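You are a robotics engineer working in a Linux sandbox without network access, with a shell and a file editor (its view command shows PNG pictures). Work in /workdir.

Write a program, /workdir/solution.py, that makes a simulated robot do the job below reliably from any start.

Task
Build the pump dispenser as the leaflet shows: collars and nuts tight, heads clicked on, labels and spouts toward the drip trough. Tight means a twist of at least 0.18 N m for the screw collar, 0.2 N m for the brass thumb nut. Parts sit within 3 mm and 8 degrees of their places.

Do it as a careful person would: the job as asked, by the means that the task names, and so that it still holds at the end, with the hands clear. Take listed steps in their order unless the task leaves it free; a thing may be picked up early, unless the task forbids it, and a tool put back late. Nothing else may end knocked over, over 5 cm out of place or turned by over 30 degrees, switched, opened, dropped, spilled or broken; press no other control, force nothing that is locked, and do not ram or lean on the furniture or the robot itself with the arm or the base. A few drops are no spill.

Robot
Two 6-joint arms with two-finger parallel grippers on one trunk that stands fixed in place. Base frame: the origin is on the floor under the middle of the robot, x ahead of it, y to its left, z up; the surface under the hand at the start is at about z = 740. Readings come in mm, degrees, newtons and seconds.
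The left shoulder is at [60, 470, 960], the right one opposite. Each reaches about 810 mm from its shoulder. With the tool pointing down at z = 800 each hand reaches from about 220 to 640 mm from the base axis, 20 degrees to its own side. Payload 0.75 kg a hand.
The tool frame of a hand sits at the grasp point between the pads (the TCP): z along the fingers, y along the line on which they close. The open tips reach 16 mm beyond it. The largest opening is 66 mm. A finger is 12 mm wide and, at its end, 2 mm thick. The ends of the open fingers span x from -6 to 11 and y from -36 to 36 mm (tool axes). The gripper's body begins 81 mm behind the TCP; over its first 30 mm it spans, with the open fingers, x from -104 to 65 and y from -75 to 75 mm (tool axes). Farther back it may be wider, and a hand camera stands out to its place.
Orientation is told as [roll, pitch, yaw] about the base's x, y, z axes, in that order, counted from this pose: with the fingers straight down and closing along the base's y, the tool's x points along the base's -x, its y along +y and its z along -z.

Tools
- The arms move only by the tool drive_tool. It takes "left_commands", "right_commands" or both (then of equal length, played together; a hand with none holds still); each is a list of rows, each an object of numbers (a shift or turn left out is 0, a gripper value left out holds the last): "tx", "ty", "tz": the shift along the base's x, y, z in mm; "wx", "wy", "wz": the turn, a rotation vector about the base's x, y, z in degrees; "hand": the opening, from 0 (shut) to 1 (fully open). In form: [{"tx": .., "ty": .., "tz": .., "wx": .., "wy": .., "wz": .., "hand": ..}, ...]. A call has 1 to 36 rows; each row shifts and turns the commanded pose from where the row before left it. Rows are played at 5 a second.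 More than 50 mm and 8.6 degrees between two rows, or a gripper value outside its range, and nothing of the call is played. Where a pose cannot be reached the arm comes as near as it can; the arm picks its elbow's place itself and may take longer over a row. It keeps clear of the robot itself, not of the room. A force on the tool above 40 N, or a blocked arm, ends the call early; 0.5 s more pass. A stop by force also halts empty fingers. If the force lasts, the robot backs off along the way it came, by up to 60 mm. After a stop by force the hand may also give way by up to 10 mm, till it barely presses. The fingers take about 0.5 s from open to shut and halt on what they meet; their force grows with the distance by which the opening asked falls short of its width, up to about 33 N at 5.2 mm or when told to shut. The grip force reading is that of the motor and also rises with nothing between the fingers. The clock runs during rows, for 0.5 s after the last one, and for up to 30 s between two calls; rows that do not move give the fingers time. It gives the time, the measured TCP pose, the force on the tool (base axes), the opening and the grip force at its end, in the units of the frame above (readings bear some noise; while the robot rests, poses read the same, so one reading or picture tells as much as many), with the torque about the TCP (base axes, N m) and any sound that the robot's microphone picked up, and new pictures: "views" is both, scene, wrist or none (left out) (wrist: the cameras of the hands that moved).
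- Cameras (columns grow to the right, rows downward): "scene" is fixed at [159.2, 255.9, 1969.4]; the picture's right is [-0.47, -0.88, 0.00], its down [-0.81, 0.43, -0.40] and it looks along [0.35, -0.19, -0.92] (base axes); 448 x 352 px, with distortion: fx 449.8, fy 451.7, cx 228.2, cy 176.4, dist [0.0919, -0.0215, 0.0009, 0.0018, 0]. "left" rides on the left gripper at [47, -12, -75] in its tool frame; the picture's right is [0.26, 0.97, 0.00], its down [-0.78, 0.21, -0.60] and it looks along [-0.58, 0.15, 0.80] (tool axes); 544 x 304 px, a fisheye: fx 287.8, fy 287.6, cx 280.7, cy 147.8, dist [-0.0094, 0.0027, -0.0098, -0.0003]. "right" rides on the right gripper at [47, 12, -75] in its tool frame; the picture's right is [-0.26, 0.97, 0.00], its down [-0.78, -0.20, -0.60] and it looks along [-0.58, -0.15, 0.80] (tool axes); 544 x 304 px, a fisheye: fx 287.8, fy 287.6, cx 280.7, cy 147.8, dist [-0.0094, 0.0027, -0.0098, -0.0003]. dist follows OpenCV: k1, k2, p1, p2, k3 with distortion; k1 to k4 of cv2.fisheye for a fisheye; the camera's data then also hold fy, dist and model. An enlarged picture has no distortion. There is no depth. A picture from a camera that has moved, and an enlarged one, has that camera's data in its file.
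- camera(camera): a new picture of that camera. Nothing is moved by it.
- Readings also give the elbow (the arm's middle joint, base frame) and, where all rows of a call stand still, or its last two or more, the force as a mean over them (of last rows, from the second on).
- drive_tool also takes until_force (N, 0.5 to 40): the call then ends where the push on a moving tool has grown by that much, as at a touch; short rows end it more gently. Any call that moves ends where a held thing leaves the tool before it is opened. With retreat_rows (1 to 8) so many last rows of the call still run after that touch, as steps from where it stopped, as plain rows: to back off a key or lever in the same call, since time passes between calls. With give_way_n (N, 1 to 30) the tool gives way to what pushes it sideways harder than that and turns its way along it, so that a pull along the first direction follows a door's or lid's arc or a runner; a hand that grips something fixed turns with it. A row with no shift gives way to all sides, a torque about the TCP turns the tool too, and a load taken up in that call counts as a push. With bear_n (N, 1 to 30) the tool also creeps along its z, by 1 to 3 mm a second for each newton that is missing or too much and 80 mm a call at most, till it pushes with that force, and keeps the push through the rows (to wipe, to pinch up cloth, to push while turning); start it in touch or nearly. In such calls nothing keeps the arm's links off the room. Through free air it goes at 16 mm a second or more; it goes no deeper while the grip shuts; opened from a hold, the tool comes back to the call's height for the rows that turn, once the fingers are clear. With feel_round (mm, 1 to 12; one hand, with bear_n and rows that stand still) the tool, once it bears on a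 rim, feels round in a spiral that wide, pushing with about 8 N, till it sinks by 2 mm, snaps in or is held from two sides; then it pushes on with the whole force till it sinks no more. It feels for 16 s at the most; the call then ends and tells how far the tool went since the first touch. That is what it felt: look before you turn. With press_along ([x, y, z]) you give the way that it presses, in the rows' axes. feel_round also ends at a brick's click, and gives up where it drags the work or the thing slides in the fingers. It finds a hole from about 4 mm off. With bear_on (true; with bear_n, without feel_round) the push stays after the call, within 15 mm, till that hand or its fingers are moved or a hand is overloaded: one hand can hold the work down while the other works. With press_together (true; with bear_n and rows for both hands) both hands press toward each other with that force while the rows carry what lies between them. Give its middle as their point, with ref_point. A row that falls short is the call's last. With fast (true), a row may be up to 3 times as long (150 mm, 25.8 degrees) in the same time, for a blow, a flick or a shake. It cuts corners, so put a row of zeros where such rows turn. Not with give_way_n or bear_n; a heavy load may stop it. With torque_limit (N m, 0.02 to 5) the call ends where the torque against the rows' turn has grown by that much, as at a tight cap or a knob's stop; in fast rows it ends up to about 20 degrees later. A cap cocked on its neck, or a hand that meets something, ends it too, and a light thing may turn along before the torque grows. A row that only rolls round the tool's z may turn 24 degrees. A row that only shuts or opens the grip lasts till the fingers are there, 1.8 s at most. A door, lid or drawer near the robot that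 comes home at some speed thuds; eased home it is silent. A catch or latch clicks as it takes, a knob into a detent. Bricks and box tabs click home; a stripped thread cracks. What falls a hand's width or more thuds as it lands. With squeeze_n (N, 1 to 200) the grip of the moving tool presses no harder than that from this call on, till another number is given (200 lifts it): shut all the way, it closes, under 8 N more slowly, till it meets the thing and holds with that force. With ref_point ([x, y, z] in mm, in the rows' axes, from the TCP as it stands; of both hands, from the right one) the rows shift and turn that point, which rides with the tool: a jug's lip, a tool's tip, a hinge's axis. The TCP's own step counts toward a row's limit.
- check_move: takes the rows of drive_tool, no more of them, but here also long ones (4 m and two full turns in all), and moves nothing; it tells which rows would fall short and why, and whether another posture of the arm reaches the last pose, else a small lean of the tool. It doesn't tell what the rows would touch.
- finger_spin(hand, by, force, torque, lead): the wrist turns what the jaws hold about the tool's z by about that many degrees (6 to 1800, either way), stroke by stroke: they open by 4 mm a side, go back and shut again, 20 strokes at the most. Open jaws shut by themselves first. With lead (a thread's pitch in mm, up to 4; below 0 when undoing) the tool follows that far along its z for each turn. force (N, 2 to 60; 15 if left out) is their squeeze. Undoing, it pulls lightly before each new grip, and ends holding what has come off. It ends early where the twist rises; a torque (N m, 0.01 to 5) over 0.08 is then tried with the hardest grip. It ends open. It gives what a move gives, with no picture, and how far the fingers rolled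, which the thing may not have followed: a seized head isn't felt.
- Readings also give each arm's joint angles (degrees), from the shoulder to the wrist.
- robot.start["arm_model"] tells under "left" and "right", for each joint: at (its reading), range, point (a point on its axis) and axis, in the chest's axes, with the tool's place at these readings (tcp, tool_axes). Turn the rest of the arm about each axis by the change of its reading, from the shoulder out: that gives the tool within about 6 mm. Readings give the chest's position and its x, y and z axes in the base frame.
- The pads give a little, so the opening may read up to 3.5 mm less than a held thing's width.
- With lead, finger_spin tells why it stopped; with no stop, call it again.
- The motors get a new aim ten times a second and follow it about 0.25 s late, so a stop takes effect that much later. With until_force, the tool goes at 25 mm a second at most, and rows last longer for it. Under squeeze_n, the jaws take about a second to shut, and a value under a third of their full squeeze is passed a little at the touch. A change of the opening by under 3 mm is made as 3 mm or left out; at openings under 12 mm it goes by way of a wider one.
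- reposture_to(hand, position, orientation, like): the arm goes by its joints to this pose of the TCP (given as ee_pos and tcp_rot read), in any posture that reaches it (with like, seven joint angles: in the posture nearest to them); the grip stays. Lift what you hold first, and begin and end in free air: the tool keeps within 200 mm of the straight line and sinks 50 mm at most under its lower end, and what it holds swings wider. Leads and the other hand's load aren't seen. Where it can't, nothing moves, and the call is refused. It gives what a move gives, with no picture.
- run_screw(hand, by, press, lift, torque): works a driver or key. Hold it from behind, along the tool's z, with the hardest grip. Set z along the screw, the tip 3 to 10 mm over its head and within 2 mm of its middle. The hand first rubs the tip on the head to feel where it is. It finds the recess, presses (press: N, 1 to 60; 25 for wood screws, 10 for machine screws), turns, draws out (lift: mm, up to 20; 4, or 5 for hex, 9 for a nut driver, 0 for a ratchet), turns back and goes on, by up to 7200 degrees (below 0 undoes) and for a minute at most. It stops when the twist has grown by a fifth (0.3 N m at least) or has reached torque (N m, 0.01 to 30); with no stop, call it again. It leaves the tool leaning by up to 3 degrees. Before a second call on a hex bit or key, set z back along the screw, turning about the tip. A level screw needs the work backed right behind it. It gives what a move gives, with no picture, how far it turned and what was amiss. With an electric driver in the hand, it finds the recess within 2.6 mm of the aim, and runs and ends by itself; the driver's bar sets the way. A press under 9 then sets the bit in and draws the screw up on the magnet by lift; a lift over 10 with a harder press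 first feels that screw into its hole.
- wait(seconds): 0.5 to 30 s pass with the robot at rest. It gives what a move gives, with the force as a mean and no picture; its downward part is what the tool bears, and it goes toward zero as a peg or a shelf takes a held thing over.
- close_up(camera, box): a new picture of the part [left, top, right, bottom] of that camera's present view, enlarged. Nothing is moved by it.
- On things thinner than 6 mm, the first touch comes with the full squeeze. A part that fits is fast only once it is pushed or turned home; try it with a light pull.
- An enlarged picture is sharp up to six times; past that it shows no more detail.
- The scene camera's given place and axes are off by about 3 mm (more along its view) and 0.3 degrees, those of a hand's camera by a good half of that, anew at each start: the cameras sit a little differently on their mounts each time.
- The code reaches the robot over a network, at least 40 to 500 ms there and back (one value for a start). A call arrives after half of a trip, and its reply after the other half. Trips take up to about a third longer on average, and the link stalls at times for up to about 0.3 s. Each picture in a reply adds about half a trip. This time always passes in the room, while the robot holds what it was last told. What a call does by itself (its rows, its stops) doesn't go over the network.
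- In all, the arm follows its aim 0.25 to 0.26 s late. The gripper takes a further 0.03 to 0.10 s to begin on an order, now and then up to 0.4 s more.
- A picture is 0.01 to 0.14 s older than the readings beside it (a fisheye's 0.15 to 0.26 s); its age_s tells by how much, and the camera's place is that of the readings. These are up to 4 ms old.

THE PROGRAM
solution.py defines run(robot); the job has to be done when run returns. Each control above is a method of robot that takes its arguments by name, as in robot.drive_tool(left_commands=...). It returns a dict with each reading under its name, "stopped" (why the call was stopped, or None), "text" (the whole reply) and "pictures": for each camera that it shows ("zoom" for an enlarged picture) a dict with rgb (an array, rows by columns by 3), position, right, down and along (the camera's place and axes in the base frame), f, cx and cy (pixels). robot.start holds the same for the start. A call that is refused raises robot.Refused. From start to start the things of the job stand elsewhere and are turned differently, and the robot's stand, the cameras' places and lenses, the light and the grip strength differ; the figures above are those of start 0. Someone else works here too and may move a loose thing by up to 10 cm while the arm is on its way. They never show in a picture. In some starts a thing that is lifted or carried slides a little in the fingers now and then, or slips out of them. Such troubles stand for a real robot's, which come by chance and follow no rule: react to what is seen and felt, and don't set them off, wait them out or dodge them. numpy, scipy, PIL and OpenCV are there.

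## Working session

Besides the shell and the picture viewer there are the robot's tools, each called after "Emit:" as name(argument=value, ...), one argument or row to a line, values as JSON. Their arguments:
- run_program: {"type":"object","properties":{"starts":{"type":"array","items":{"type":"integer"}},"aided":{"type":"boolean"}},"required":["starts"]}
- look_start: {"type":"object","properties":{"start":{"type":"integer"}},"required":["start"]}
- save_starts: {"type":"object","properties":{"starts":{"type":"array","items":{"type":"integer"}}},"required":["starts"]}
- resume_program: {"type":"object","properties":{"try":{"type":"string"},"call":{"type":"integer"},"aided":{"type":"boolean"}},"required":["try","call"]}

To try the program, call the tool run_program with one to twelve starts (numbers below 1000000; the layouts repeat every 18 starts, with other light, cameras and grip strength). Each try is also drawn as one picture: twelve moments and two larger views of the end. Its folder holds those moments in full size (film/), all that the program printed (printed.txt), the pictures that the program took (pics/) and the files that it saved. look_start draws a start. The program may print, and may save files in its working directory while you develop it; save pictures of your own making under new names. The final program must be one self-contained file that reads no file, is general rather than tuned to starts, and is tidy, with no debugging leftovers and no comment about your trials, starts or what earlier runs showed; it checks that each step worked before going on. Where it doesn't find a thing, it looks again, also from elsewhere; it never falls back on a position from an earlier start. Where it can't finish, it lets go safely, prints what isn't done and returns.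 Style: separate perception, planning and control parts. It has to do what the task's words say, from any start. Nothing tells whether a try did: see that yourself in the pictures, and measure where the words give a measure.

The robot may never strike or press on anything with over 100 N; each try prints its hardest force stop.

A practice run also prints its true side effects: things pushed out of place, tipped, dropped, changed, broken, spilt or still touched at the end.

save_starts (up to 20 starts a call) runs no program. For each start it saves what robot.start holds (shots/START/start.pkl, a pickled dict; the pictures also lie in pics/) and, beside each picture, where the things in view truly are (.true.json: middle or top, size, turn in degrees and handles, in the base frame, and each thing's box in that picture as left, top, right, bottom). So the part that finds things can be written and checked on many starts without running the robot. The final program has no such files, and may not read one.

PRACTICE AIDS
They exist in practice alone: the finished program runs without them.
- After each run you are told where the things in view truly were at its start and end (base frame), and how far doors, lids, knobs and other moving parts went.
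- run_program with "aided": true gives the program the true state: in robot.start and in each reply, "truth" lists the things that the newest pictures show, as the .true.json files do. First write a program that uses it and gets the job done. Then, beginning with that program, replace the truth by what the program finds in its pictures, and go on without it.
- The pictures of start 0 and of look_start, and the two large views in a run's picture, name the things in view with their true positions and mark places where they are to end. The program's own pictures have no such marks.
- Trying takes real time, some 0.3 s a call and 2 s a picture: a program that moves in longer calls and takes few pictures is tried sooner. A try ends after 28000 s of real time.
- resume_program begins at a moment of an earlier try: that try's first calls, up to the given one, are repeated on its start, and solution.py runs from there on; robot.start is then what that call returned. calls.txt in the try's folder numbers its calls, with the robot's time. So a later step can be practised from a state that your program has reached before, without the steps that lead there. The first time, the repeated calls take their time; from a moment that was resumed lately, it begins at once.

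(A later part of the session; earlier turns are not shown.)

```bash
cd /workdir && cat src/f_plan.py
```

```text
# ======================================================================================
# Planning
# ======================================================================================

BUILDER = "left"            # the arm that assembles
WRIST_REACH = 593.0         # from the shoulder, with the elbow still a little bent
JOINT_RANGE = np.array([(-165, -95, 28, -100, 14, -166), (165, 69.3, 165, 100, 120, 166)])
JOINT_MARGIN = np.array([10, 2, 6, 40, 10, 40])
TRUNK_FRONT, TRUNK_TOP = 248.0, 830.0     # the fingers' roots have to stay before the trunk, or the TCP above it
PAD = np.array([0.0, 0.0, 11.0])        # the middle of the grip in the tool frame
FINGERTIP = np.array([3.8, 0.0, 11.0])  # the middle of the pads, which lies a little off the wrist's axis
WRIST_TURN = 160.0          # how far the last joint is wound either way for screwing
NO_POINTS = np.zeros((0, 3))
SEARCH_PATTERN = [0.6 * np.sqrt(max(step - 1, 0)) * turn(137.5 * step * UP)[:2, 0] for step in range(14)]
AZIMUTHS = np.arange(0, 360, 15)


@dataclass(eq=False)
class Place:
    """Where a part belongs."""
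    kind: Kind
    stand: Thing
    offset: tuple           # from the part that it sits on, or else from the stand
    rims: tuple             # the heights above its seat at which it may catch on its way down
    base: "Place" = None
    proud: float = 0.0      # the height at which it rests until it is screwed or pressed home
    thing: Thing = None     # the part, once it has been put there
    wound: float = 0.0      # degrees that it has been screwed down
    fast: bool = False      # it was felt to be tight, or heard to snap
    done: bool = False      # it was seen to sit right

    @property
    def host(self):
        return self.base.thing if self.base else self.stand

    @property
    def pose(self):
        return pose_of(apply(self.host.pose, self.offset), self.stand.pose[:3, :3])

    def miss(self, thing):
        """The twist from the place to a thing, leaving out the turns that make no difference."""
        yaw = yaw_of(thing.pose) - yaw_of(self.pose)
        allowed = yaw - wrap(yaw, self.kind.span) if self.kind.span else yaw
        return twist_between(spun(self.pose, allowed), thing.pose)

    def bears(self, thing):
        miss = self.miss(thing)
        return np.linalg.norm(miss[:2]) < 15 and miss[2] > -8

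    def holds(self, thing):
        """Whether a thing has got past the rims."""
        miss = self.miss(thing)
        return np.linalg.norm(miss[:2]) < 4 and miss[2] < self.rims[-1] - 2 and tilt_of(thing.pose) < 10

    def seats(self, thing):
        miss = self.miss(thing)
        return np.linalg.norm(miss[:3]) < 2.8 and np.linalg.norm(miss[3:]) < 6


def leaflet_places(stand):
    """All places in the order of the leaflet's steps."""
    floor = PLATE[2]
    trough = [Place(TROUGH, stand, (SEAT_X, 0, floor), (5,))]
    flasks = [Place(kind, stand, (ROW_X, y, floor), (POCKET_TOP - floor,)) for kind, y in zip(FLASKS, POCKET_YS)]
    tubes = [Place(TUBE, stand, (0, 0, NECK_TOP + 1), (TUBE_LENGTH, 25), flask) for flask in flasks]
    collars = [Place(COLLAR, stand, (0, 0, 94.5), (52, 14), flask, 7.5) for flask in flasks]
    bar = [Place(BAR, stand, (ROW_X, 0, POST_TOP), (34, STUD_TOP - POST_TOP))]
    nuts = [Place(NUT, stand, (ROW_X, y, POST_TOP + BAR_THICKNESS), (14,), proud=6) for y in POST_YS]
    heads = [Place(HEAD, stand, (0, 0, STEM_TOP - 10.5), (10.5,), tube, 6) for tube in tubes]
    return trough + flasks + tubes + collars + bar + nuts + heads


def free_sleeve(world, rack):
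    """The place in the rack that is farthest from any tube."""
    sleeves = [Place(TUBE, rack, (0, y, SLEEVE_TOP), (TUBE_LENGTH, 25)) for y in SLEEVE_YS]
    tubes = np.array([tube.position for tube in world.all(TUBE)])
    return max(sleeves, key=lambda sleeve: np.linalg.norm(tubes - sleeve.pose[:3, 3], axis=1).min())


def obstacles(world, *but):
    return np.vstack([NO_POINTS] + [thing.skin for thing in world.all() if thing not in but])


def reach_to(side, points):
    return np.linalg.norm((points - shoulder(side))[..., :2], axis=-1)


def tool_rotation(azimuth, pitch=0.0, roll=0.0):
    """The hand camera looks toward the azimuth, and with a pitch the fingers point that way too."""
    return turn(azimuth * UP) @ turn((0, -pitch, 0)) @ turn((roll, 0, 0)) @ TOOL_DOWN


def within_reach(side, tool):
    """The tool pose, drawn toward the shoulder at the same height if it is too far off."""
    wrist = apply(tool, -HAND_LENGTH * UP) - shoulder(side)
    excess = np.linalg.norm(wrist[:2]) - np.sqrt(WRIST_REACH ** 2 - wrist[2] ** 2)
    return shifted(tool, -max(excess, 0) * unit(wrist * (1, 1, 0)))


def lowest(tool, opening):
    return apply(tool, np.vstack(hand_hulls(opening)))[:, 2].min()


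def above_table(tool, opening):
    return shifted(tool, max(TABLE_Z + 0.7 - lowest(tool, opening), 0) * UP)


def resting(kind, pose):
    """The pose, raised or lowered until a thing just touches the table."""
    return shifted(pose, (TABLE_Z - apply(pose, kind.shape.skin)[:, 2].min()) * UP)


def roll_of(tool):
    """By how much the line between the pads slopes."""
    return np.degrees(np.arcsin(np.clip(tool[2, 1], -1, 1)))


def levelled(tool):
    """The tool pose, rolled back until neither finger hangs much lower than the other."""
    excess = roll_of(tool) - np.clip(roll_of(tool), -10, 10)
    return twist_about(apply(tool, PAD), np.r_[0, 0, 0, excess * unit(np.cross(UP, tool[:3, 1]))]) @ tool


def grasp_width(handle, tool):
    """The opening just before the fingers shut; with a roll it is less, to keep the lower finger up."""
    return max(handle.approach - abs(roll_of(tool)) / 2.5, handle.width + 8)


def way_out(tool, thing):
    """How far the tool has to back off along the fingers until they are above a thing."""
    return (thing.skin[:, 2].max() - apply(tool, (4, 0, TIP_Z))[2]) / max(-tool[2, 2], 0.6)


def clearance(tool, opening, points):
    return hand_distance(apply(inverse(tool), points), opening)


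def nearby(points, centre, radius=270):
    return points[np.linalg.norm(points - centre, axis=1) < radius]


def strain(hand, tool):
    """A cost that grows toward the ends of the joints' ranges and is infinite past them."""
    joints = joints_for(hand.side, tool)
    readings = joints - (hand.true_joints - hand.joints)
    margins = np.minimum(np.minimum(joints, readings) - JOINT_RANGE[0], JOINT_RANGE[1] - readings)
    from_trunk = max(tool[0, 3] - 60 * tool[0, 2] - TRUNK_FRONT, tool[2, 3] - TRUNK_TOP)
    if min(margins.min(), from_trunk) <= 0 or reach_to(hand.side, tool[:3, 3]) < 170:
        return np.inf
    bad_luck = sum(np.abs(joints - posture).max() < 10 for posture in hand.failures)
    return np.exp(-margins / JOINT_MARGIN).sum() + 2 * np.exp(-from_trunk / 10) + min(bad_luck, 1.5)


def effort(hand, tool, opening, rise, points):
    """The cost of working at a tool pose among obstacle points, and of rising from there."""
    cost = strain(hand, tool)
    if cost < np.inf:
        cost = max(cost, strain(hand, shifted(tool, rise * UP)))
    if cost < np.inf:
        gap = clearance(tool, opening, points)
        cost += 4 * np.exp(-gap / 6) if gap > -3 else np.inf
    return cost


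def travel_height(world, hand, goal):
    """A height of the TCP at which the hand and its load pass over all that is near their way."""
    ends = [joints_for(hand.side, pose) for pose in (hand.pose, goal)]
    poses = [tool_pose(hand.side, joints) for joints in np.linspace(*ends, 7)]
    body = np.vstack(hand_hulls(hand.opening) + ([apply(hand.held.local, hand.held.kind.shape.skin)] if hand.held else []))
    hang = max(-(body @ pose[2, :3]).min() for pose in poses)
    points = obstacles(world, hand.held, *world.all(LEAFLET))
    near = np.any([np.linalg.norm(points[:, :2] - pose[:2, 3], axis=1) < 170 for pose in poses], axis=0)
    return points[near, 2].max(initial=TABLE_Z) + hang + 25


def viewpoint(hand, point, azimuth, distance, slant):
    """The tool pose from which the hand camera sees a point between the open fingers."""
    rotation = tool_rotation(azimuth, slant - 24)
    return pose_of(point - rotation @ (hand.camera.local[:3, 3] + distance * turn((0, -24, 0)) @ UP), rotation)


def plan_look(hands, point, azimuth=None):
    """A (hand, tool pose) to look at a point: from above, or closely along an azimuth."""
    from_above = itertools.product((320, 380, 440), (0,), (25, 35, 45, 55, 65))
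    from_aside = itertools.product((245, 290), (0, 25, -25, 50, -50), (35, 45, 55))
    for (distance, slew, slant), hand in itertools.product(from_above if azimuth is None else from_aside, hands):
        along = heading(point - shoulder(hand.side)) if azimuth is None else azimuth
        tool = viewpoint(hand, point, along + slew, distance, slant)
        if strain(hand, tool) < 2 and lowest(tool, FULL_OPENING) > TABLE_Z + 180:
            return hand, tool
    return None


@dataclass
class Carry:
    """A way for a hand to take a thing to a goal."""
    cost: float
    hand: Hand
    thing: Thing
    handle: Handle = None
    grip: np.ndarray = None     # the tool's pose in the thing's frame


def grip_pose(handle, pad, azimuth, pitch, roll):
    """With a roll, the fingers go deeper, so that the upper one still gets hold of its edge."""
    rotation = tool_rotation(azimuth, pitch, roll)
    deeper = max(handle.width / 2 * np.sin(np.radians(abs(roll))) - 4, 0)
    return pose_of(handle.point - rotation @ (pad - deeper * UP), rotation)


def leans(kind, fitting):
    """The (cost, handle, pitch, roll) to try, cheapest first. To fit a tube, the camera has to see its end."""
    handle, pitches = kind.handles[0], (0, 12, -12, 24, -24, 36, 46)
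    if fitting:
        pitches = (0, -10, -20, -28, -36, -44) if kind is TUBE else (0,)
    options = [(abs(pitch) / 25, handle, pitch, 0) for pitch in pitches]
    if kind.span == 180 and not fitting:
        options += [((abs(pitch) + 2 * abs(roll)) / 25, handle, pitch, roll)
                    for roll in (10, -10, 18, -18, 25, -25) for pitch in pitches if abs(roll) < 25 or not pitch]
        options += [(2.5 + abs(roll) / 12, rim, 0, roll) for rim in kind.handles[1:]
                    for roll in (25, -25, 30, -30, 36, -36, 42, -42)]
    return sorted(options, key=lambda option: option[0])


def spins(kind):
    """The turns about a thing's axis that make no difference."""
    return np.arange(0, 360, kind.span or 15)


def put_effort(hand, handle, tool, rise, points):
    return effort(hand, above_table(levelled(tool), handle.release), handle.release, rise, points)


def plan_carry(world, hand, thing, goal=None, rise=30, fitting=False, start=None):
    """The easiest grip that suits both where a thing is and where it has to go, if that is known."""
    kind, start = thing.kind, thing.pose if start is None else start
    others = obstacles(world, thing, *(world.all(CRADLE) if kind is BAR else ()))
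    at_start, at_goal = (NO_POINTS if pose is None else nearby(others, pose[:3, 3]) for pose in (start, goal))
    pad, azimuths = PAD if fitting else FINGERTIP, AZIMUTHS
    if kind.span == 180:
        azimuths = (90, 270)
    elif kind is HEAD:
        azimuths = AZIMUTHS[np.abs(wrap(AZIMUTHS, 180)) <= 30]

    @functools.cache
    def put_cost(handle, *angles):
        return 0 if goal is None else put_effort(hand, handle, goal @ grip_pose(handle, pad, *angles), rise, at_goal)

    best = Carry(np.inf, hand, thing)
    for (lean_cost, handle, pitch, roll), azimuth in itertools.product(leans(kind, fitting), azimuths):
        if lean_cost > best.cost:
            break
        grip = grip_pose(handle, pad, azimuth, pitch, roll)
        opening = grasp_width(handle, start @ grip)
        cost = lean_cost + effort(hand, start @ grip, opening, kind.lift, at_start)
        if cost < best.cost and lowest(start @ grip, opening) > TABLE_Z - 2:
            cost += min(put_cost(handle, (azimuth + spin) % 360, pitch, roll) for spin in spins(kind))
            best = min(best, Carry(cost, hand, thing, handle, grip), key=lambda option: option.cost)
    return best


def easiest_goal(world, hand, goal, rise):
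    """The goal for a held thing, spun so that the hand gets there most easily; None if it cannot."""
    thing = hand.held
    points = nearby(obstacles(world, thing), goal[:3, 3])
    costs = {spin: put_effort(hand, thing.handle, spun(goal, spin) @ inverse(thing.local), rise, points)
             for spin in (spins(thing.kind) if tilt_of(goal) < 5 else [0])}
    spin = min(costs, key=costs.get)
    return spun(goal, spin) if costs[spin] < np.inf else None


def gaps_to(points):
    """A function that tells how far spots on the table are from the nearest of some points."""
    cell, origin = 4, TABLE_AREA[0] - 200
    size = ((TABLE_AREA[1] + 200 - origin) / cell).astype(int)

    def cells(spots):
        return tuple(np.moveaxis(np.clip((spots[..., :2] - origin) / cell, 0, size - 1).astype(int), -1, 0))

    free = np.ones(size, np.uint8)
    free[cells(points)] = 0
    gaps = cell * cv2.distanceTransform(free, cv2.DIST_L2, 5)
    return lambda spots: gaps[cells(spots)]


def free_spots(world, hand, thing, keep_clear=NO_POINTS, builder_reach=565):
    """Yields poses on the table with room about them that both that hand and the builder reach."""
    points = np.vstack([obstacles(world, thing), keep_clear])
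    gaps, tall_gaps = gaps_to(points), gaps_to(points[points[:, 2] > TABLE_Z + 70])
    spots = table_grid(10)
    to_builder, to_hand = reach_to(BUILDER, spots), reach_to(hand.side, spots)
    spot_cost = (np.maximum(110 - tall_gaps(spots), 0) / 25 + np.linalg.norm(spots - thing.position, axis=1) / 500
                 + np.maximum(to_builder - 535, 0) / 30 + np.maximum(to_hand - 560, 0) / 50
                 + np.maximum(TABLE_AREA[0, 0] + 110 - spots[:, 0], 0) / 80)
    reached = (to_builder > 285) & (to_builder < builder_reach) & (to_hand < 670)
    spots, spot_cost = spots[reached], spot_cost[reached]
    turns = np.arange(-thing.kind.span / 2, thing.kind.span / 2, 15) if thing.kind.span else np.zeros(1)
    rim = thing.kind.shape.skin[::max(1, len(thing.kind.shape.skin) // 80)]
    costs = []
    for angle in turns:
        footprints = spots[:, None] + rim @ turn((yaw_of(thing.pose) + angle) * UP).T
        gap = gaps(footprints).min(1)
        rim_gap = np.minimum(footprints[..., :2] - TABLE_AREA[0], TABLE_AREA[1] - footprints[..., :2]).min((1, 2))
        cost = spot_cost + np.maximum(40 - gap, 0) / 8 + abs(angle) / 180
        costs.append(np.where((rim_gap > 15) & (gap > 12), cost, np.inf))
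    costs = np.array(costs)
    while costs.min() < np.inf:
        row, column = np.unravel_index(costs.argmin(), costs.shape)
        yield upright(*spots[column], yaw_of(thing.pose) + turns[row])
        costs[np.ix_(np.abs(turns - turns[row]) < 25, np.linalg.norm(spots - spots[column], axis=1) < 35)] = np.inf


def plan_righting(world, thing, keep_clear):
    """A (carry, goal) that tips a fallen part a quarter turn toward upright, or lays it where that can be done.

    The hand leans to the side that is to go up as it takes the part, and the other way as it puts it down.
    """
    kind, handle, points = thing.kind, thing.kind.handles[-1], obstacles(world, thing)
    sides, swings = [heading(thing.pose[:3, 2])], [(51, -38), (-38, 51)]
    if tilt_of(thing.pose) > 135:
        sides = [heading(-thing.pose[:3, 0])] if kind is HEAD else AZIMUTHS
    elif kind in (HEAD, TUBE):
        swings = [(-24, 52)] if kind is HEAD else []

    def cost_at(hand, tool):
        return effort(hand, tool, handle.approach, 30, nearby(points, tool[:3, 3]))

    def tool_at(point, azimuth, pitch):
        rotation = tool_rotation(azimuth, pitch)
        return above_table(pose_of(point - rotation @ FINGERTIP, rotation), handle.approach)

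    plans, point = [], apply(thing.pose, handle.point)
    for hand in world.hands.values():
        spots = [spot[:3, 3] for spot in itertools.islice(free_spots(world, hand, thing, keep_clear, 1000), 8)]
        for before, after in swings + [(0, 0)]:
            tool = min((tool_at(point, side + 180 * (before > 0), before) for side in sides),
                       key=lambda tool: cost_at(hand, tool))
            grip, pick_cost = inverse(thing.pose) @ tool, cost_at(hand, tool) + 8 * (before == after)
            for spot, slew in itertools.product(spots if pick_cost < np.inf else (), (60, 100, -60, -100)):
                azimuth = heading(spot - shoulder(hand.side)) + slew
                goal = resting(kind, pose_of(spot, tool_rotation(azimuth, after) @ grip[:3, :3].T))
                goal = shifted(goal, (spot - apply(goal, kind.shape.middle)) * (1, 1, 0))
                put = above_table(goal @ grip, handle.release)
                onward = min(cost_at(hand, tool_at(apply(put, FINGERTIP), azimuth, after or -38)), 4)
                cost = pick_cost + cost_at(hand, put) + onward + reach_to(BUILDER, spot) / 300
                plans.append((Carry(cost, hand, thing, handle, grip), goal))
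    return min((plan for plan in plans if plan[0].cost < np.inf), key=lambda plan: plan[0].cost, default=None)


def plan_shift(world, thing, keep_clear=NO_POINTS):
    """A (carry, spot) that brings a thing to where the builder can take it: from straight above, if possible."""
    if tilt_of(thing.pose) > 45:
        return plan_righting(world, thing, keep_clear)
    plans = []
    for hand in world.hands.values():
        if plan_carry(world, hand, thing).cost == np.inf:
            continue
        options = ((spot, reach < 600) for reach in (565, 650)
                   for spot in itertools.islice(free_spots(world, hand, thing, keep_clear, reach), 12))
        for spot, near in options:
            if plan_carry(world, world.hands[BUILDER], thing, fitting=near, start=spot).cost < 2.2:
                carry = plan_carry(world, hand, thing, spot)
                if carry.cost < np.inf:
                    carry.cost += 0 if near else 5
                    plans.append((carry, spot))
                    break
    return min(plans, key=lambda plan: plan[0].cost, default=None)


def beyond_reach(stand_pose):
    """By how much the farthest place on the stand is too far for the builder's upright tool."""
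    posts, pockets = (reach_to(BUILDER, apply(stand_pose, [(ROW_X, y, 0) for y in ys])) for ys in (POST_YS, POCKET_YS))
    return max(posts.max() - 556, pockets.max() - 536)


def swept(points, shift):
    return np.vstack([points + step for step in np.linspace(0, shift, 2 + int(np.linalg.norm(shift) / 20))])


def stand_route(world, stand):
    """One or two straight moves that bring the stand into reach past the fewest things."""
    others = [(thing.loose, thing.skin) for thing in world.all() if thing is not stand and thing.parent is None]
    plate = stand.skin[stand.skin[:, 2] < TABLE_Z + 2]

    def cost_of(start, shift):
        gaps = gaps_to(swept(plate + start + 15 * unit(shift), shift - 15 * unit(shift)))
        crowding = sum(np.clip((45 - gaps(skin).min()) / 15, 0, 1 if loose else 3) ** 4 for loose, skin in others)
        return 1 + np.linalg.norm(shift) / 100 + crowding

    options = []
    for pull in (0, 60, 120, 180):
        first = np.array([-pull, 0.0, 0.0])
        first_cost = cost_of(0, first) if pull else 0
        for direction in (turn(angle * UP)[:, 0] for angle in range(90, 200, 6)):
            ends = (first + length * direction for length in range(20, 420, 10))
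            end = next((end for end in ends if beyond_reach(shifted(stand.pose, end)) < -18), None)
            if end is not None and (plate + end)[:, 0].min() > TABLE_AREA[0, 0] + 30:
                hindrance = max(600 - reach_to("right", plate + end).min(), 0) / 40
                legs = [first, end - first] if pull else [end]
                options.append((first_cost + cost_of(first, end - first) + hindrance, legs))
    return min(options, key=lambda option: option[0], default=(None, []))[1]


@dataclass
class Drag:
    """A pull on the stand by shut fingers in one of its pockets."""
    cost: float
    hand: Hand
    hook: np.ndarray        # the tool's pose in the stand's frame
    shift: np.ndarray


def plan_drag(world, stand, shift):
    points = obstacles(world, *[thing for thing in world.all() if thing.loose])
    best = None
    flasks = np.vstack([NO_POINTS] + [flask.position for flask in world.all(*FLASKS)])
    empty = [y for y in POCKET_YS if not len(nearby(flasks, apply(stand.pose, (ROW_X, y, 0)), 50))]
    for hand, y, slew, pitch in itertools.product(world.hands.values(), empty, range(-45, 46, 15), range(0, 49, 8)):
        tips = apply(stand.pose, (ROW_X, y, POCKET_TOP - 24 + pitch / 4))
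        azimuth = heading(tips - shoulder(hand.side)) + slew
        rotation = tool_rotation(azimuth, pitch)
        tool = pose_of(tips + pitch / 4 * turn(azimuth * UP)[:, 0] - rotation @ (4, 0, TIP_Z), rotation)
        share = next((share for share in (1, 0.6, 0.3) if strain(hand, shifted(tool, share * shift)) < 2), 0)
        if share:
            moment = np.cross(tips - apply(stand.pose, (8, 0, 0)), unit(shift))[2]
            cost = (effort(hand, tool, 0, 40, nearby(points, tips)) + 4 * (1 - share) + abs(moment) / 50 + pitch / 16
                    + abs(wrap(azimuth + 180 - heading(shift))) / 50)
            if cost < (best.cost if best else np.inf):
                best = Drag(cost, hand, inverse(stand.pose) @ tool, share * shift)
    return best


def drag_room(stand, drag, legs):
    """Points in the space that the stand and the low parts of the dragging hand pass through."""
    hand = apply(stand.pose @ drag.hook, np.vstack(hand_hulls(0)))
    return (np.vstack([swept(stand.skin + start, leg) for start, leg in zip([0, *legs], legs)]),
            swept(hand[hand[:, 2] < TABLE_Z + 130], drag.shift))


def in_the_way(world, stand, stand_room, hand_room):
    """The loose things that a drag would run into, the tall ones first."""
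    now, later, to_hand = gaps_to(stand.skin), gaps_to(stand_room), gaps_to(hand_room)
    things = [thing for thing in world.all() if thing.loose
              and (later(thing.skin).min() < min(22, now(thing.skin).min() - 5)
                   or thing.kind in FLASKS and to_hand(thing.skin).min() < 25)]
    return sorted(things, key=lambda thing: -thing.handle.point[2])
```

```bash
cd /workdir && cat src/h_robot.py src/i_fasten.py src/j_job.py
```

```text
# ======================================================================================
# Control: finding and handling the parts
# ======================================================================================

class Robot:
    """The two arms and their cameras."""

    def __init__(self, robot):
        self.robot, self.world = robot, World(robot.start)
        self.arms = {side: Arm(robot, self.world, side) for side in SIDES}

    def use(self, side):
        """Gives one arm, once the other is out of its way."""
        for other in self.arms.values():
            if other.side != side and other.hand.joints[0] > -10:
                other.rest()
        return self.arms[side]

    def clear_view(self, area):
        """Swings each arm aside until it hides as little as it can of an area from the scene camera."""
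        sight = Sight(self.world, self.world.overview, self.world.scene)
        pixels = sight.project(table_grid(20, area))
        for side, arm in self.arms.items():
            hidden = {swing: sight.view.pick(sight.cover(arm_hulls(side, Arm.REST + (swing, 0, 0, 0, 0, 0), 66)), pixels).sum()
                      for swing in (0, -40, -75)}
            arm.rest(min(hidden, key=hidden.get))

    def survey(self, area):
        """An enlarged view of an area from the scene camera."""
        self.clear_view(area)
        overview, tiles = self.world.overview, []
        counts = np.ceil((area[1] - area[0]) / 305).astype(int)
        for cell in np.ndindex(*counts):
            middle = area[0] + (np.add(cell, 0.5) / counts) * (area[1] - area[0])
            point = apply(inverse(overview.pose), (*middle, TABLE_Z + 30))
            radius = np.max((area[1] - area[0]) / counts) / 2 + 54
            half = radius * overview.focal / point[2] * overview.size / overview.size[1]
            corner = np.clip(overview.project(point) - half, 0, np.maximum(overview.size - 2 * half, 0))
            box = np.r_[corner, np.minimum(corner + 2 * half, overview.size)].astype(int).tolist()
            tiles.append(View(self.robot.close_up(camera="scene", box=box)["pictures"]["zoom"]))
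        return Sight(self.world, stitched(tiles), self.world.scene)

    def peer_at(self, point, *wanted, side=None, azimuth=None):
        """Looks at a point with a hand camera; None if no arm gets there."""
        sides = [side] if side else sorted(SIDES, key=lambda side: reach_to(side, point))
        plan = plan_look([self.world.hands[side] for side in sides], point, azimuth)
        if not plan:
            return None
        arm = self.use(plan[0].side)
        arm.travel(plan[1], None if arm.hand.held else FULL_OPENING)
        return arm.look(*wanted)

    def read_label(self, flask):
        """Looks at a flask's faces until it is clear which bears the label, and spins its model to suit."""
        faces = sorted((0, 90, 180, 270), key=lambda face: abs(wrap(yaw_of(flask.pose) + face)))
        for face in list(faces):
            pose = spun(flask.pose, face)
            sight = face in faces and self.peer_at(apply(pose, LABEL), flask, azimuth=yaw_of(pose))
            if sight:
                self.insist_on(flask, sight)
                faces = ([face for face in faces if sight.printed(flask, face)]
                         or [face for face in faces if sight.printed(flask, face) is None])
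            if len(faces) == 1:
                self.world.hand_over(flask, flask.parent, faces[0])
                return
        raise Setback(f"the label of the {flask.kind.name} cannot be made out")

    @staticmethod
    def insist_on(thing, sight):
        if not sight.confirms(thing):
            thing.lost, thing.root.lost = True, not sight.confirms(thing.root)
            raise Setback(f"the {thing.kind.name} is not where it was")

    def sights_of(self, *areas):
        """Yields (view, area): the scene camera's of each area, then the hands', beginning with what was hidden."""
        for area in areas:
            sight = self.survey(area).track()
            yield sight, area
        grid = table_grid(20, area)
        hidden, middle = grid[~sight.view.shows(sight.project(grid))], np.mean(areas[0], axis=0)
        spots = table_grid(200, area + [(90,), (-10,)])
        for spot in sorted(spots, key=lambda spot: np.linalg.norm(spot[:2] - middle) - 5 * len(nearby(hidden, spot, 130))):
            sight = self.peer_at(spot)
            if sight:
                yield sight, area

    def locate(self, things):
        """Looks for things as they are laid out until all are found."""
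        return any(all([sight.find(thing, area) for thing in things if thing.lost])
                   for sight, area in self.sights_of(TABLE_AREA))

    def search_for(self, thing):
        """Looks for a thing that has been moved or has fallen, from near to far."""
        for sight, area in self.sights_of(around(thing.position, 150), TABLE_TOP):
            if sight.recall(thing):
                return True
            if sight.find(thing, area, tumbled=True):
                if thing.kind.shape.radius < 40:
                    close, thing.lost = around(thing.position, 30), True
                    self.survey(close).find(thing, close, tumbled=True)
                    thing.lost = False
                return True
        return False

    def grasp(self, carry):
        arm, thing, handle = self.use(carry.hand.side), carry.thing, carry.handle
        planned, opening = thing.position, grasp_width(handle, thing.pose @ carry.grip)

        def tool(back):
            if np.linalg.norm(thing.position - planned) > 20:
                raise Setback(f"the {thing.kind.name} has moved")
            return above_table(thing.pose @ carry.grip, opening) @ pose_of(-back * UP)

        thing.handle, clear = handle, way_out(tool(0), thing)
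        arm.travel(tool(clear + 25), handle.approach)
        self.insist_on(thing, arm.look(thing))
        arm.go(tool(clear + 4))
        self.insist_on(thing, arm.align(lambda: tool(clear + 4), [thing], (opening - handle.width) / 7))
        arm.go(tool(0), 15, opening)
        arm.align(lambda: tool(0), [thing], 1.5, 2)
        arm.set_opening(0)
        if abs(arm.hand.opening - handle.width + 1.5) > 4:
            arm.hand.failures.append(arm.hand.true_joints)
            arm.set_opening(handle.approach)
            arm.go(tool(clear + 25))
            self.world.loosen(thing, 5 * ON_TABLE)
            raise Setback(f"the fingers missed the {thing.kind.name}")
        arm.give.unsettle(0.1)
        return arm

    def pick(self, carry):
        arm, thing = self.grasp(carry), carry.thing
        arm.hand.held, thing.fitted, thing.haunts = thing, False, [(thing.parent, thing.local)]
        self.world.hand_over(thing, arm.hand)
        pads = arm.hand.pose @ pose_of(PAD)
        self.world.loosen(thing, (0.7, 2, 0.5, 1.5, 1.5, 2), pads)
        miss = np.r_[(pads[:3, 3] - thing.grip_point), 0, 0, 0]
        across = np.r_[pads[:3, 1], 0, 0, 0] / (0.3 if thing.handle is thing.kind.handles[0] else 2)
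        self.world.measure(thing, arm.hand, thing.grip_point, np.outer(across, across), across * (across @ miss))
        arm.go(shifted(arm.hand.pose, thing.kind.lift * UP))
        return arm

    def release(self, arm, thing):
        """Opens the fingers a little and backs off a thing."""
        arm.set_opening(thing.handle.release)
        arm.go(arm.hand.pose @ pose_of(-(way_out(arm.hand.pose, thing) + 15) * UP))
        self.world.loosen(thing, (1, 1, 2, 1.5, 1.5, 2))

    def set_down(self, arm, spots):
        """Puts the held thing on the first of some spots that the hand gets to."""
        thing = arm.hand.held
        goals = (easiest_goal(self.world, arm.hand, spot, 30) for spot in spots)
        goal = next((goal for goal in goals if goal is not None), None)
        if goal is None:
            raise Setback(f"there is nowhere to put the {thing.kind.name}")

        def tool(height):
            pose = resting(thing.kind, levelled(goal @ inverse(thing.local)) @ thing.local) @ inverse(thing.local)
            return shifted(above_table(pose, thing.handle.release), height * UP)

        arm.travel(tool(18))
        arm.look(thing)
        arm.go(tool(-1), 8, push=TOUCH)
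        self.world.hand_over(thing, None)
        arm.hand.held = None
        self.release(arm, thing)
        settled = resting(thing.kind, thing.pose)
        if tilt_of(settled) < 45:
            settled = upright(*thing.position[:2], yaw=yaw_of(thing.pose))
        self.world.loosen(thing, np.array([1, 1, 5, 5, 5, 0.5]) * (1 + abs(tilt_of(thing.pose) - tilt_of(settled)) / 6))
        self.world.constrain(thing, None, settled, 100 * ON_TABLE + rocking(settled))
        thing.lost = not arm.look(thing).confirms(thing)

    def shift(self, thing, keep_clear=NO_POINTS):
        """Moves a thing to a free spot near the builder; False if there is no way."""
        plan = plan_shift(self.world, thing, keep_clear)
        if plan:
            self.set_down(self.pick(plan[0]), plan[1:])
        return bool(plan)

    def insert(self, arm, place):
        """Lowers the held part into a place. Where it lands on a rim, it is lifted and tried a little aside."""
        thing, world = arm.hand.held, self.world
        wanted = [thing, place.stand, place.host]
        goal = easiest_goal(world, arm.hand, place.pose, place.rims[0] + 12)
        if goal is None:
            raise Setback(f"the {thing.kind.name} cannot be put in as it is held")
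        spin = yaw_of(goal) - yaw_of(place.pose)

        def tool(height, aside=(0, 0)):
            return shifted(spun(place.pose, spin), (*aside, height)) @ inverse(thing.local)

        def passes(rim, aside):
            arm.go(tool(rim + 4, aside), 15, push=TOUCH)
            arm.align(lambda: tool(rim + 4, aside), wanted, 1.0, 3)
            arm.go(tool(max(rim - 8, -2), aside), 6, push=TOUCH)
            if place.miss(thing)[2] > rim - 2.5:
                arm.allow_for_slip()
                return False
            return True

        if thing.kind.thread:
            spin += WRIST_TURN - arm.hand.readings_for(tool(0))[5]
        thing.haunts.append((place.host, inverse(place.host.pose) @ shifted(place.pose, place.proud * UP)))
        arm.travel(tool(max(place.rims[0] + 15, 45)))
        self.insist_on(place.stand, arm.look(*wanted))
        for rim in place.rims:
            if not any(passes(rim, aside) for aside in SEARCH_PATTERN):
                raise Setback(f"the {thing.kind.name} does not go in")
        if place.rims[-1] - 8 > place.proud - 2:
            arm.go(tool(place.proud - 2.5), 8, push=TOUCH)
        world.hand_over(thing, place.host)
        arm.hand.held, place.thing, place.wound, place.fast = None, thing, 0.0, False
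        world.loosen(thing, (1, 1, 1, 1, 1, 1))
        world.constrain(thing, place.host, spun(place.pose, spin), (0.6, 0.6, 100, 1, 1, 100))

    def drag(self, stand, drag):
        arm = self.use(drag.hand.side)
        arm.travel(stand.pose @ drag.hook @ pose_of(-55 * UP), 0)
        arm.align(lambda: stand.pose @ drag.hook @ pose_of(-55 * UP), [stand], 4, 3)
        arm.go(stand.pose @ drag.hook, 15)
        start = arm.hand.pose
        slack = 20 * unit(drag.shift)
        arm.go(shifted(start, drag.shift + slack), 12, push=6 * unit(drag.shift) - 6 * UP)
        moved = (arm.hand.position - start[:3, 3]) * (1, 1, 0) - slack
        arm.go(shifted(start, moved), push=TOUCH)
        arm.go(arm.hand.pose @ pose_of(-55 * UP))
        self.world.put(stand, None, shifted(stand.pose, moved), (8, 8, 0.15, 0.15, 0.15, 8))
        stand.lost = not arm.look(stand).confirms(stand)


# ======================================================================================
# Control: fastening a part that the fingers hold in its place
# ======================================================================================

class Screwing:
    """Runs a collar or nut down its thread with a light grip, and tightens it with a hard one."""

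    FRICTION = 0.11     # N m of the twist's reading that the wrist takes itself
    RESERVE = 0.09      # N m beyond what counts as tight

    def __init__(self, arm, place):
        self.arm, self.hand, self.place = arm, arm.hand, place
        self.thing, self.kind = place.thing, place.kind

    def posture(self, wrist):
        tool = pose_of((*self.place.pose[:2, 3], self.thing.grip_point[2] + PAD[2]), TOOL_DOWN)
        return np.r_[self.hand.readings_for(tool)[:5], wrist]

    def askew(self):
        """Whether the wrist is off the thread's axis, as after the part has slid in the fingers."""
        square = tool_pose(self.arm.side, self.posture(self.hand.joints[5]))
        return np.linalg.norm(twist_between(self.hand.reading, square) * (1, 1, 0.7, 1, 1, 0)) > 4.5

    def turn(self, angle):
        self.place.wound += angle
        sink = np.clip(self.place.miss(self.thing)[2], 0, angle / 360 * self.kind.thread)
        self.thing.local = shifted(self.thing.local, -sink * UP)
        self.arm.follow([self.posture(self.hand.joints[5] - angle)], push=-1.5 * UP)

    def wind_back(self):
        arm, place = self.arm, self.place
        arm.bear_down()
        arm.set_opening(self.thing.handle.release)
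        arm.follow([self.posture(self.hand.joints[5]), self.posture(WRIST_TURN)])
        arm.world.loosen(self.thing, (0, 0, 1, 0, 0, 0))
        arm.world.loosen(place.host, 0.4 * ON_TABLE)
        arm.look(self.thing, place.host, place.stand)
        centred = self.posture(WRIST_TURN)
        if np.linalg.norm(tool_pose(arm.side, centred)[:2, 3] - self.hand.reading[:2, 3]) > 1:
            arm.follow([centred])

    def free_angle(self):
        """How far it surely still turns freely, by the turns made and by how high it is seen to stand."""
        by_count = 360 * self.place.proud / self.kind.thread - self.place.wound - 30
        return max(by_count, 360 * (self.place.miss(self.thing)[2] - 1.2) / self.kind.thread)

    def run_down(self):
        for _ in range(10):
            if self.hand.joints[5] < 0 or self.askew():
                self.wind_back()
            if self.free_angle() < 45:
                return
            self.arm.set_opening(0, squeeze=9)
            self.turn(min(self.free_angle(), self.hand.joints[5] + WRIST_TURN))

    def tighten(self):
        """Turns on in small steps until it is tight or the pads slip, and gives the greatest twist."""
        self.arm.set_opening(0)
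        twists = [0.0]
        while (twists[-1] < self.kind.tight + self.RESERVE and np.sum(np.greater(twists, 0.13)) < 5
               and self.hand.joints[5] > 15 - WRIST_TURN):
            self.turn(6 if twists[-1] > 0.13 else 15)
            twists.append(self.hand.twist - self.FRICTION)
        return max(twists)

    def run(self):
        self.run_down()
        peaks = [self.tighten()]
        while peaks[-1] < self.kind.tight + self.RESERVE and len(peaks) < 6:
            self.wind_back()
            peaks.append(self.tighten())
        self.arm.bear_down()
        return max(peaks) > self.kind.tight


def snaps_on(arm):
    """Presses down ever harder until a snap is heard."""
    for force in (14, 21, 28, 35, 42, 48):
        if "snap" in arm.heard or arm.hand.push > 32:
            break
        arm.bear_down(force)
    arm.bear_down()
    return "snap" in arm.heard


def press_with_fingertips(arm, head):
    """Presses on a head from above, for when it slips in the grip before it snaps."""
    def tool(height):
        tips = (*head.position[:2], head.skin[:, 2].max() + height)
        return shifted(arm.hand.pose, tips - apply(arm.hand.pose, (4, 0, TIP_Z)))

    arm.go(tool(8), opening=3)
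    arm.align(lambda: tool(8), [head], 1.0)
    arm.go(tool(-2), 6, push=TOUCH)
    snapped = snaps_on(arm)
    arm.go(tool(25), opening=head.handle.approach)
    arm.world.loosen(head, (1, 1, 4, 1, 1, 3))
    return snapped


# ======================================================================================
# The job
# ======================================================================================

class Job(Robot):
    LAID_OUT = (STAND, SHAMPOO, BODY_WASH, RACK, BAR, CONDITIONER, TROUGH) + 3 * (HEAD,) + 3 * (COLLAR,) + 2 * (NUT,)

    def __init__(self, robot):
        super().__init__(robot)
        self.leaflet, self.cradle = Thing(self.world, LEAFLET), Thing(self.world, CRADLE)
        self.laid_out = [Thing(self.world, kind) for kind in self.LAID_OUT]
        self.tubes = [Thing(self.world, TUBE) for _ in SLEEVE_YS]
        self.stand, self.rack, self.bar = (self.laid_out[self.LAID_OUT.index(kind)] for kind in (STAND, RACK, BAR))
        self.builder = self.arms[BUILDER]
        self.places = leaflet_places(self.stand)

    def take_stock(self):
        """Finds all things, and calibrates each hand against them."""
        world = self.world
        for arm in self.arms.values():
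            arm.get_in_step()
        self.clear_view(TABLE_AREA)
        if self.leaflet.lost:
            overview = Sight(world, View(self.robot.camera(camera="scene")["pictures"]["scene"]), world.scene)
            overview.find(self.leaflet, TABLE_AREA + [(300, 0), (150, 0)])
        if not self.locate(self.laid_out):
            raise Setback("not found: " + ", ".join(thing.kind.name for thing in self.laid_out if thing.lost))
        world.put(self.cradle, None, shifted(self.bar.pose, -CRADLE_TOP * UP), 3 * ON_TABLE)
        for tube, y in zip(self.tubes, SLEEVE_YS):
            world.put(tube, self.rack, pose_of((0, y, SLEEVE_TOP)), (1.5, 1.5, 0.3, 0.5, 0.5, 0.1))
        for side, thing in (("right", self.bar), ("left", self.stand)):
            sight = self.peer_at(thing.position + (-60, 0, 0), thing, side=side)
            (sight or self.arms[side].sight()).calibrate()

    def bring_stand(self, leeway=-4.0):
        """Clears the way and drags the stand until the builder reaches all of it."""
        for _ in range(20):
            if beyond_reach(self.stand.pose) < leeway:
                return
            legs = stand_route(self.world, self.stand)
            drag = legs and plan_drag(self.world, self.stand, legs[0])
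            if not drag:
                break
            rooms = drag_room(self.stand, drag, legs)
            blocking = in_the_way(self.world, self.stand, *rooms)
            if not blocking:
                self.drag(self.stand, drag)
            elif not any(self.shift(thing, np.vstack(rooms)) for thing in blocking):
                break
            self.recover()
        raise Setback("the stand cannot be brought into reach")

    def plan_fit(self, place, thing):
        return plan_carry(self.world, self.builder.hand, thing, place.pose, place.rims[0] + 12, True)

    def fetch(self, place):
        """Has the builder pick up a part for a place, after those out of its reach or fallen were set up for it."""
        parts = [place.thing] if place.thing else [thing for thing in self.world.all(place.kind) if not thing.fitted]
        for thing in 5 * parts:
            if self.plan_fit(place, thing).cost == np.inf and self.shift(thing):
                self.recover()
        if place.kind in FLASKS:
            self.read_label(parts[0])
        carry = min((self.plan_fit(place, thing) for thing in parts), key=lambda carry: carry.cost)
        if carry.cost == np.inf:
            raise Setback(f"no {place.kind.name} can be taken to its place")
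        self.pick(carry)

    def take_hold(self, place):
        """Grips a part that is in its place already, and turns it to face the right way."""
        carry = self.plan_fit(place, place.thing)
        if carry.cost == np.inf:
            raise Setback(f"the {place.kind.name} cannot be gripped in its place")
        arm = self.grasp(carry)
        back = twist_about(place.thing.position, place.miss(place.thing) * (0, 0, 0, 0, 0, -1))
        arm.go(back @ arm.hand.pose, push=TOUCH)
        place.thing.local = spun(place.thing.local, yaw_of(back))

    def fit(self, place):
        """One part of the leaflet. After a setback, it goes on from where the part has got to."""
        self.bring_stand(leeway=12)
        thing = place.thing = next(filter(place.bears, self.world.all(place.kind)), None)
        if not (thing and place.seats(thing) and (place.fast or not place.proud)):
            self.builder.heard = ""
            if thing and place.proud and place.holds(thing):
                self.take_hold(place)
            else:
                self.fetch(place)
                self.insert(self.builder, place)
            self.fasten(place)
        self.check(place)

    def fasten(self, place):
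        """Screws or presses the gripped part home, if it needs that, and lets go of it."""
        arm, thing = self.builder, place.thing
        thing.fitted = True
        try:
            if place.proud and not place.fast:
                place.fast = Screwing(arm, place).run() if place.kind.thread else snaps_on(arm)
        finally:
            self.release(arm, thing)
            self.world.loosen(self.stand, 0.5 * ON_TABLE)
        if place.kind is HEAD:
            self.world.loosen(thing, (0, 0, 5, 0, 0, 0))
            if not place.fast and arm.look(thing, self.stand).confirms(thing):
                place.fast = press_with_fingertips(arm, thing)

    def check(self, place):
        """Sees that a part sits right: from where the hand is, or else from elsewhere."""
        thing = place.thing
        if not (self.builder.look(thing, self.stand).confirms(thing) and place.seats(thing)):
            self.world.loosen(thing, (2, 2, 3, 3, 3, 4))
            sight = self.peer_at(thing.grip_point, thing, self.stand, azimuth=yaw_of(self.stand.pose))
            thing.lost = not (sight and sight.confirms(thing))
            self.recover()
        if place.kind in FLASKS and place.holds(thing):
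            self.read_label(thing)
        if not place.seats(thing):
            raise Setback(f"the {place.kind.name} does not sit right")
        if place.kind.thread and not place.fast:
            raise Setback(f"the {place.kind.name} does not get tight")
        place.done = thing.fitted = True

    def inspect(self):
        """A last look from the front; a head that has been turned since it was fitted is turned back."""
        heads = [place for place in self.places if place.kind is HEAD]
        for place in heads:
            self.world.loosen(place.thing, (0, 0, 0, 0, 0, 6))
        self.peer_at(heads[1].thing.position, *(place.thing for place in heads), azimuth=yaw_of(self.stand.pose))
        for place in heads:
            place.done = place.seats(place.thing)
            if not place.done:
                self.fit(place)

    def put_away(self, arm):
        """Frees a hand: a tube goes back into the rack, anything else onto the table."""
        thing = arm.hand.held
        if thing.kind is TUBE:
            self.insert(arm, free_sleeve(self.world, self.rack))
            self.release(arm, thing)
        else:
            self.set_down(arm, itertools.islice(free_spots(self.world, arm.hand, thing), 20))

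    def recover(self):
        """Finds what has been lost, and frees the hands."""
        for thing in 2 * (self.laid_out + self.tubes):
            if thing.lost and not self.search_for(thing):
                raise Setback(f"the {thing.kind.name} cannot be found")
        for arm in self.arms.values():
            if arm.hand.held:
                self.put_away(arm)

    def steps(self):
        fits = [functools.partial(self.fit, place) for place in self.places]
        return [self.take_stock, self.bring_stand, *fits, self.inspect]

    def attempt(self, step, tries=7):
        """Does a step, trying again after each setback."""
        for left in reversed(range(tries)):
            try:
                if step != self.take_stock:
                    self.recover()
                return step()
            except Setback as setback:
                if not left:
                    raise
                print(f"Trying again, as {setback}.")

    def wind_up(self):
        """Lets go of what is held, takes the hands clear and tells what is left undone."""
        for arm in self.arms.values():
            with contextlib.suppress(Setback):
                if arm.hand.held:
                    self.put_away(arm)
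            with contextlib.suppress(Setback):
                arm.rest()
        undone = [place.kind.name for place in self.places if not place.done]
        print("Not done: " + ", ".join(undone) + "." if undone else "The dispenser is built.")


def run(robot):
    job = Job(robot)
    try:
        for step in job.steps():
            job.attempt(step)
    except Setback as setback:
        print(f"Giving up, as {setback}.")
    finally:
        job.wind_up()
```

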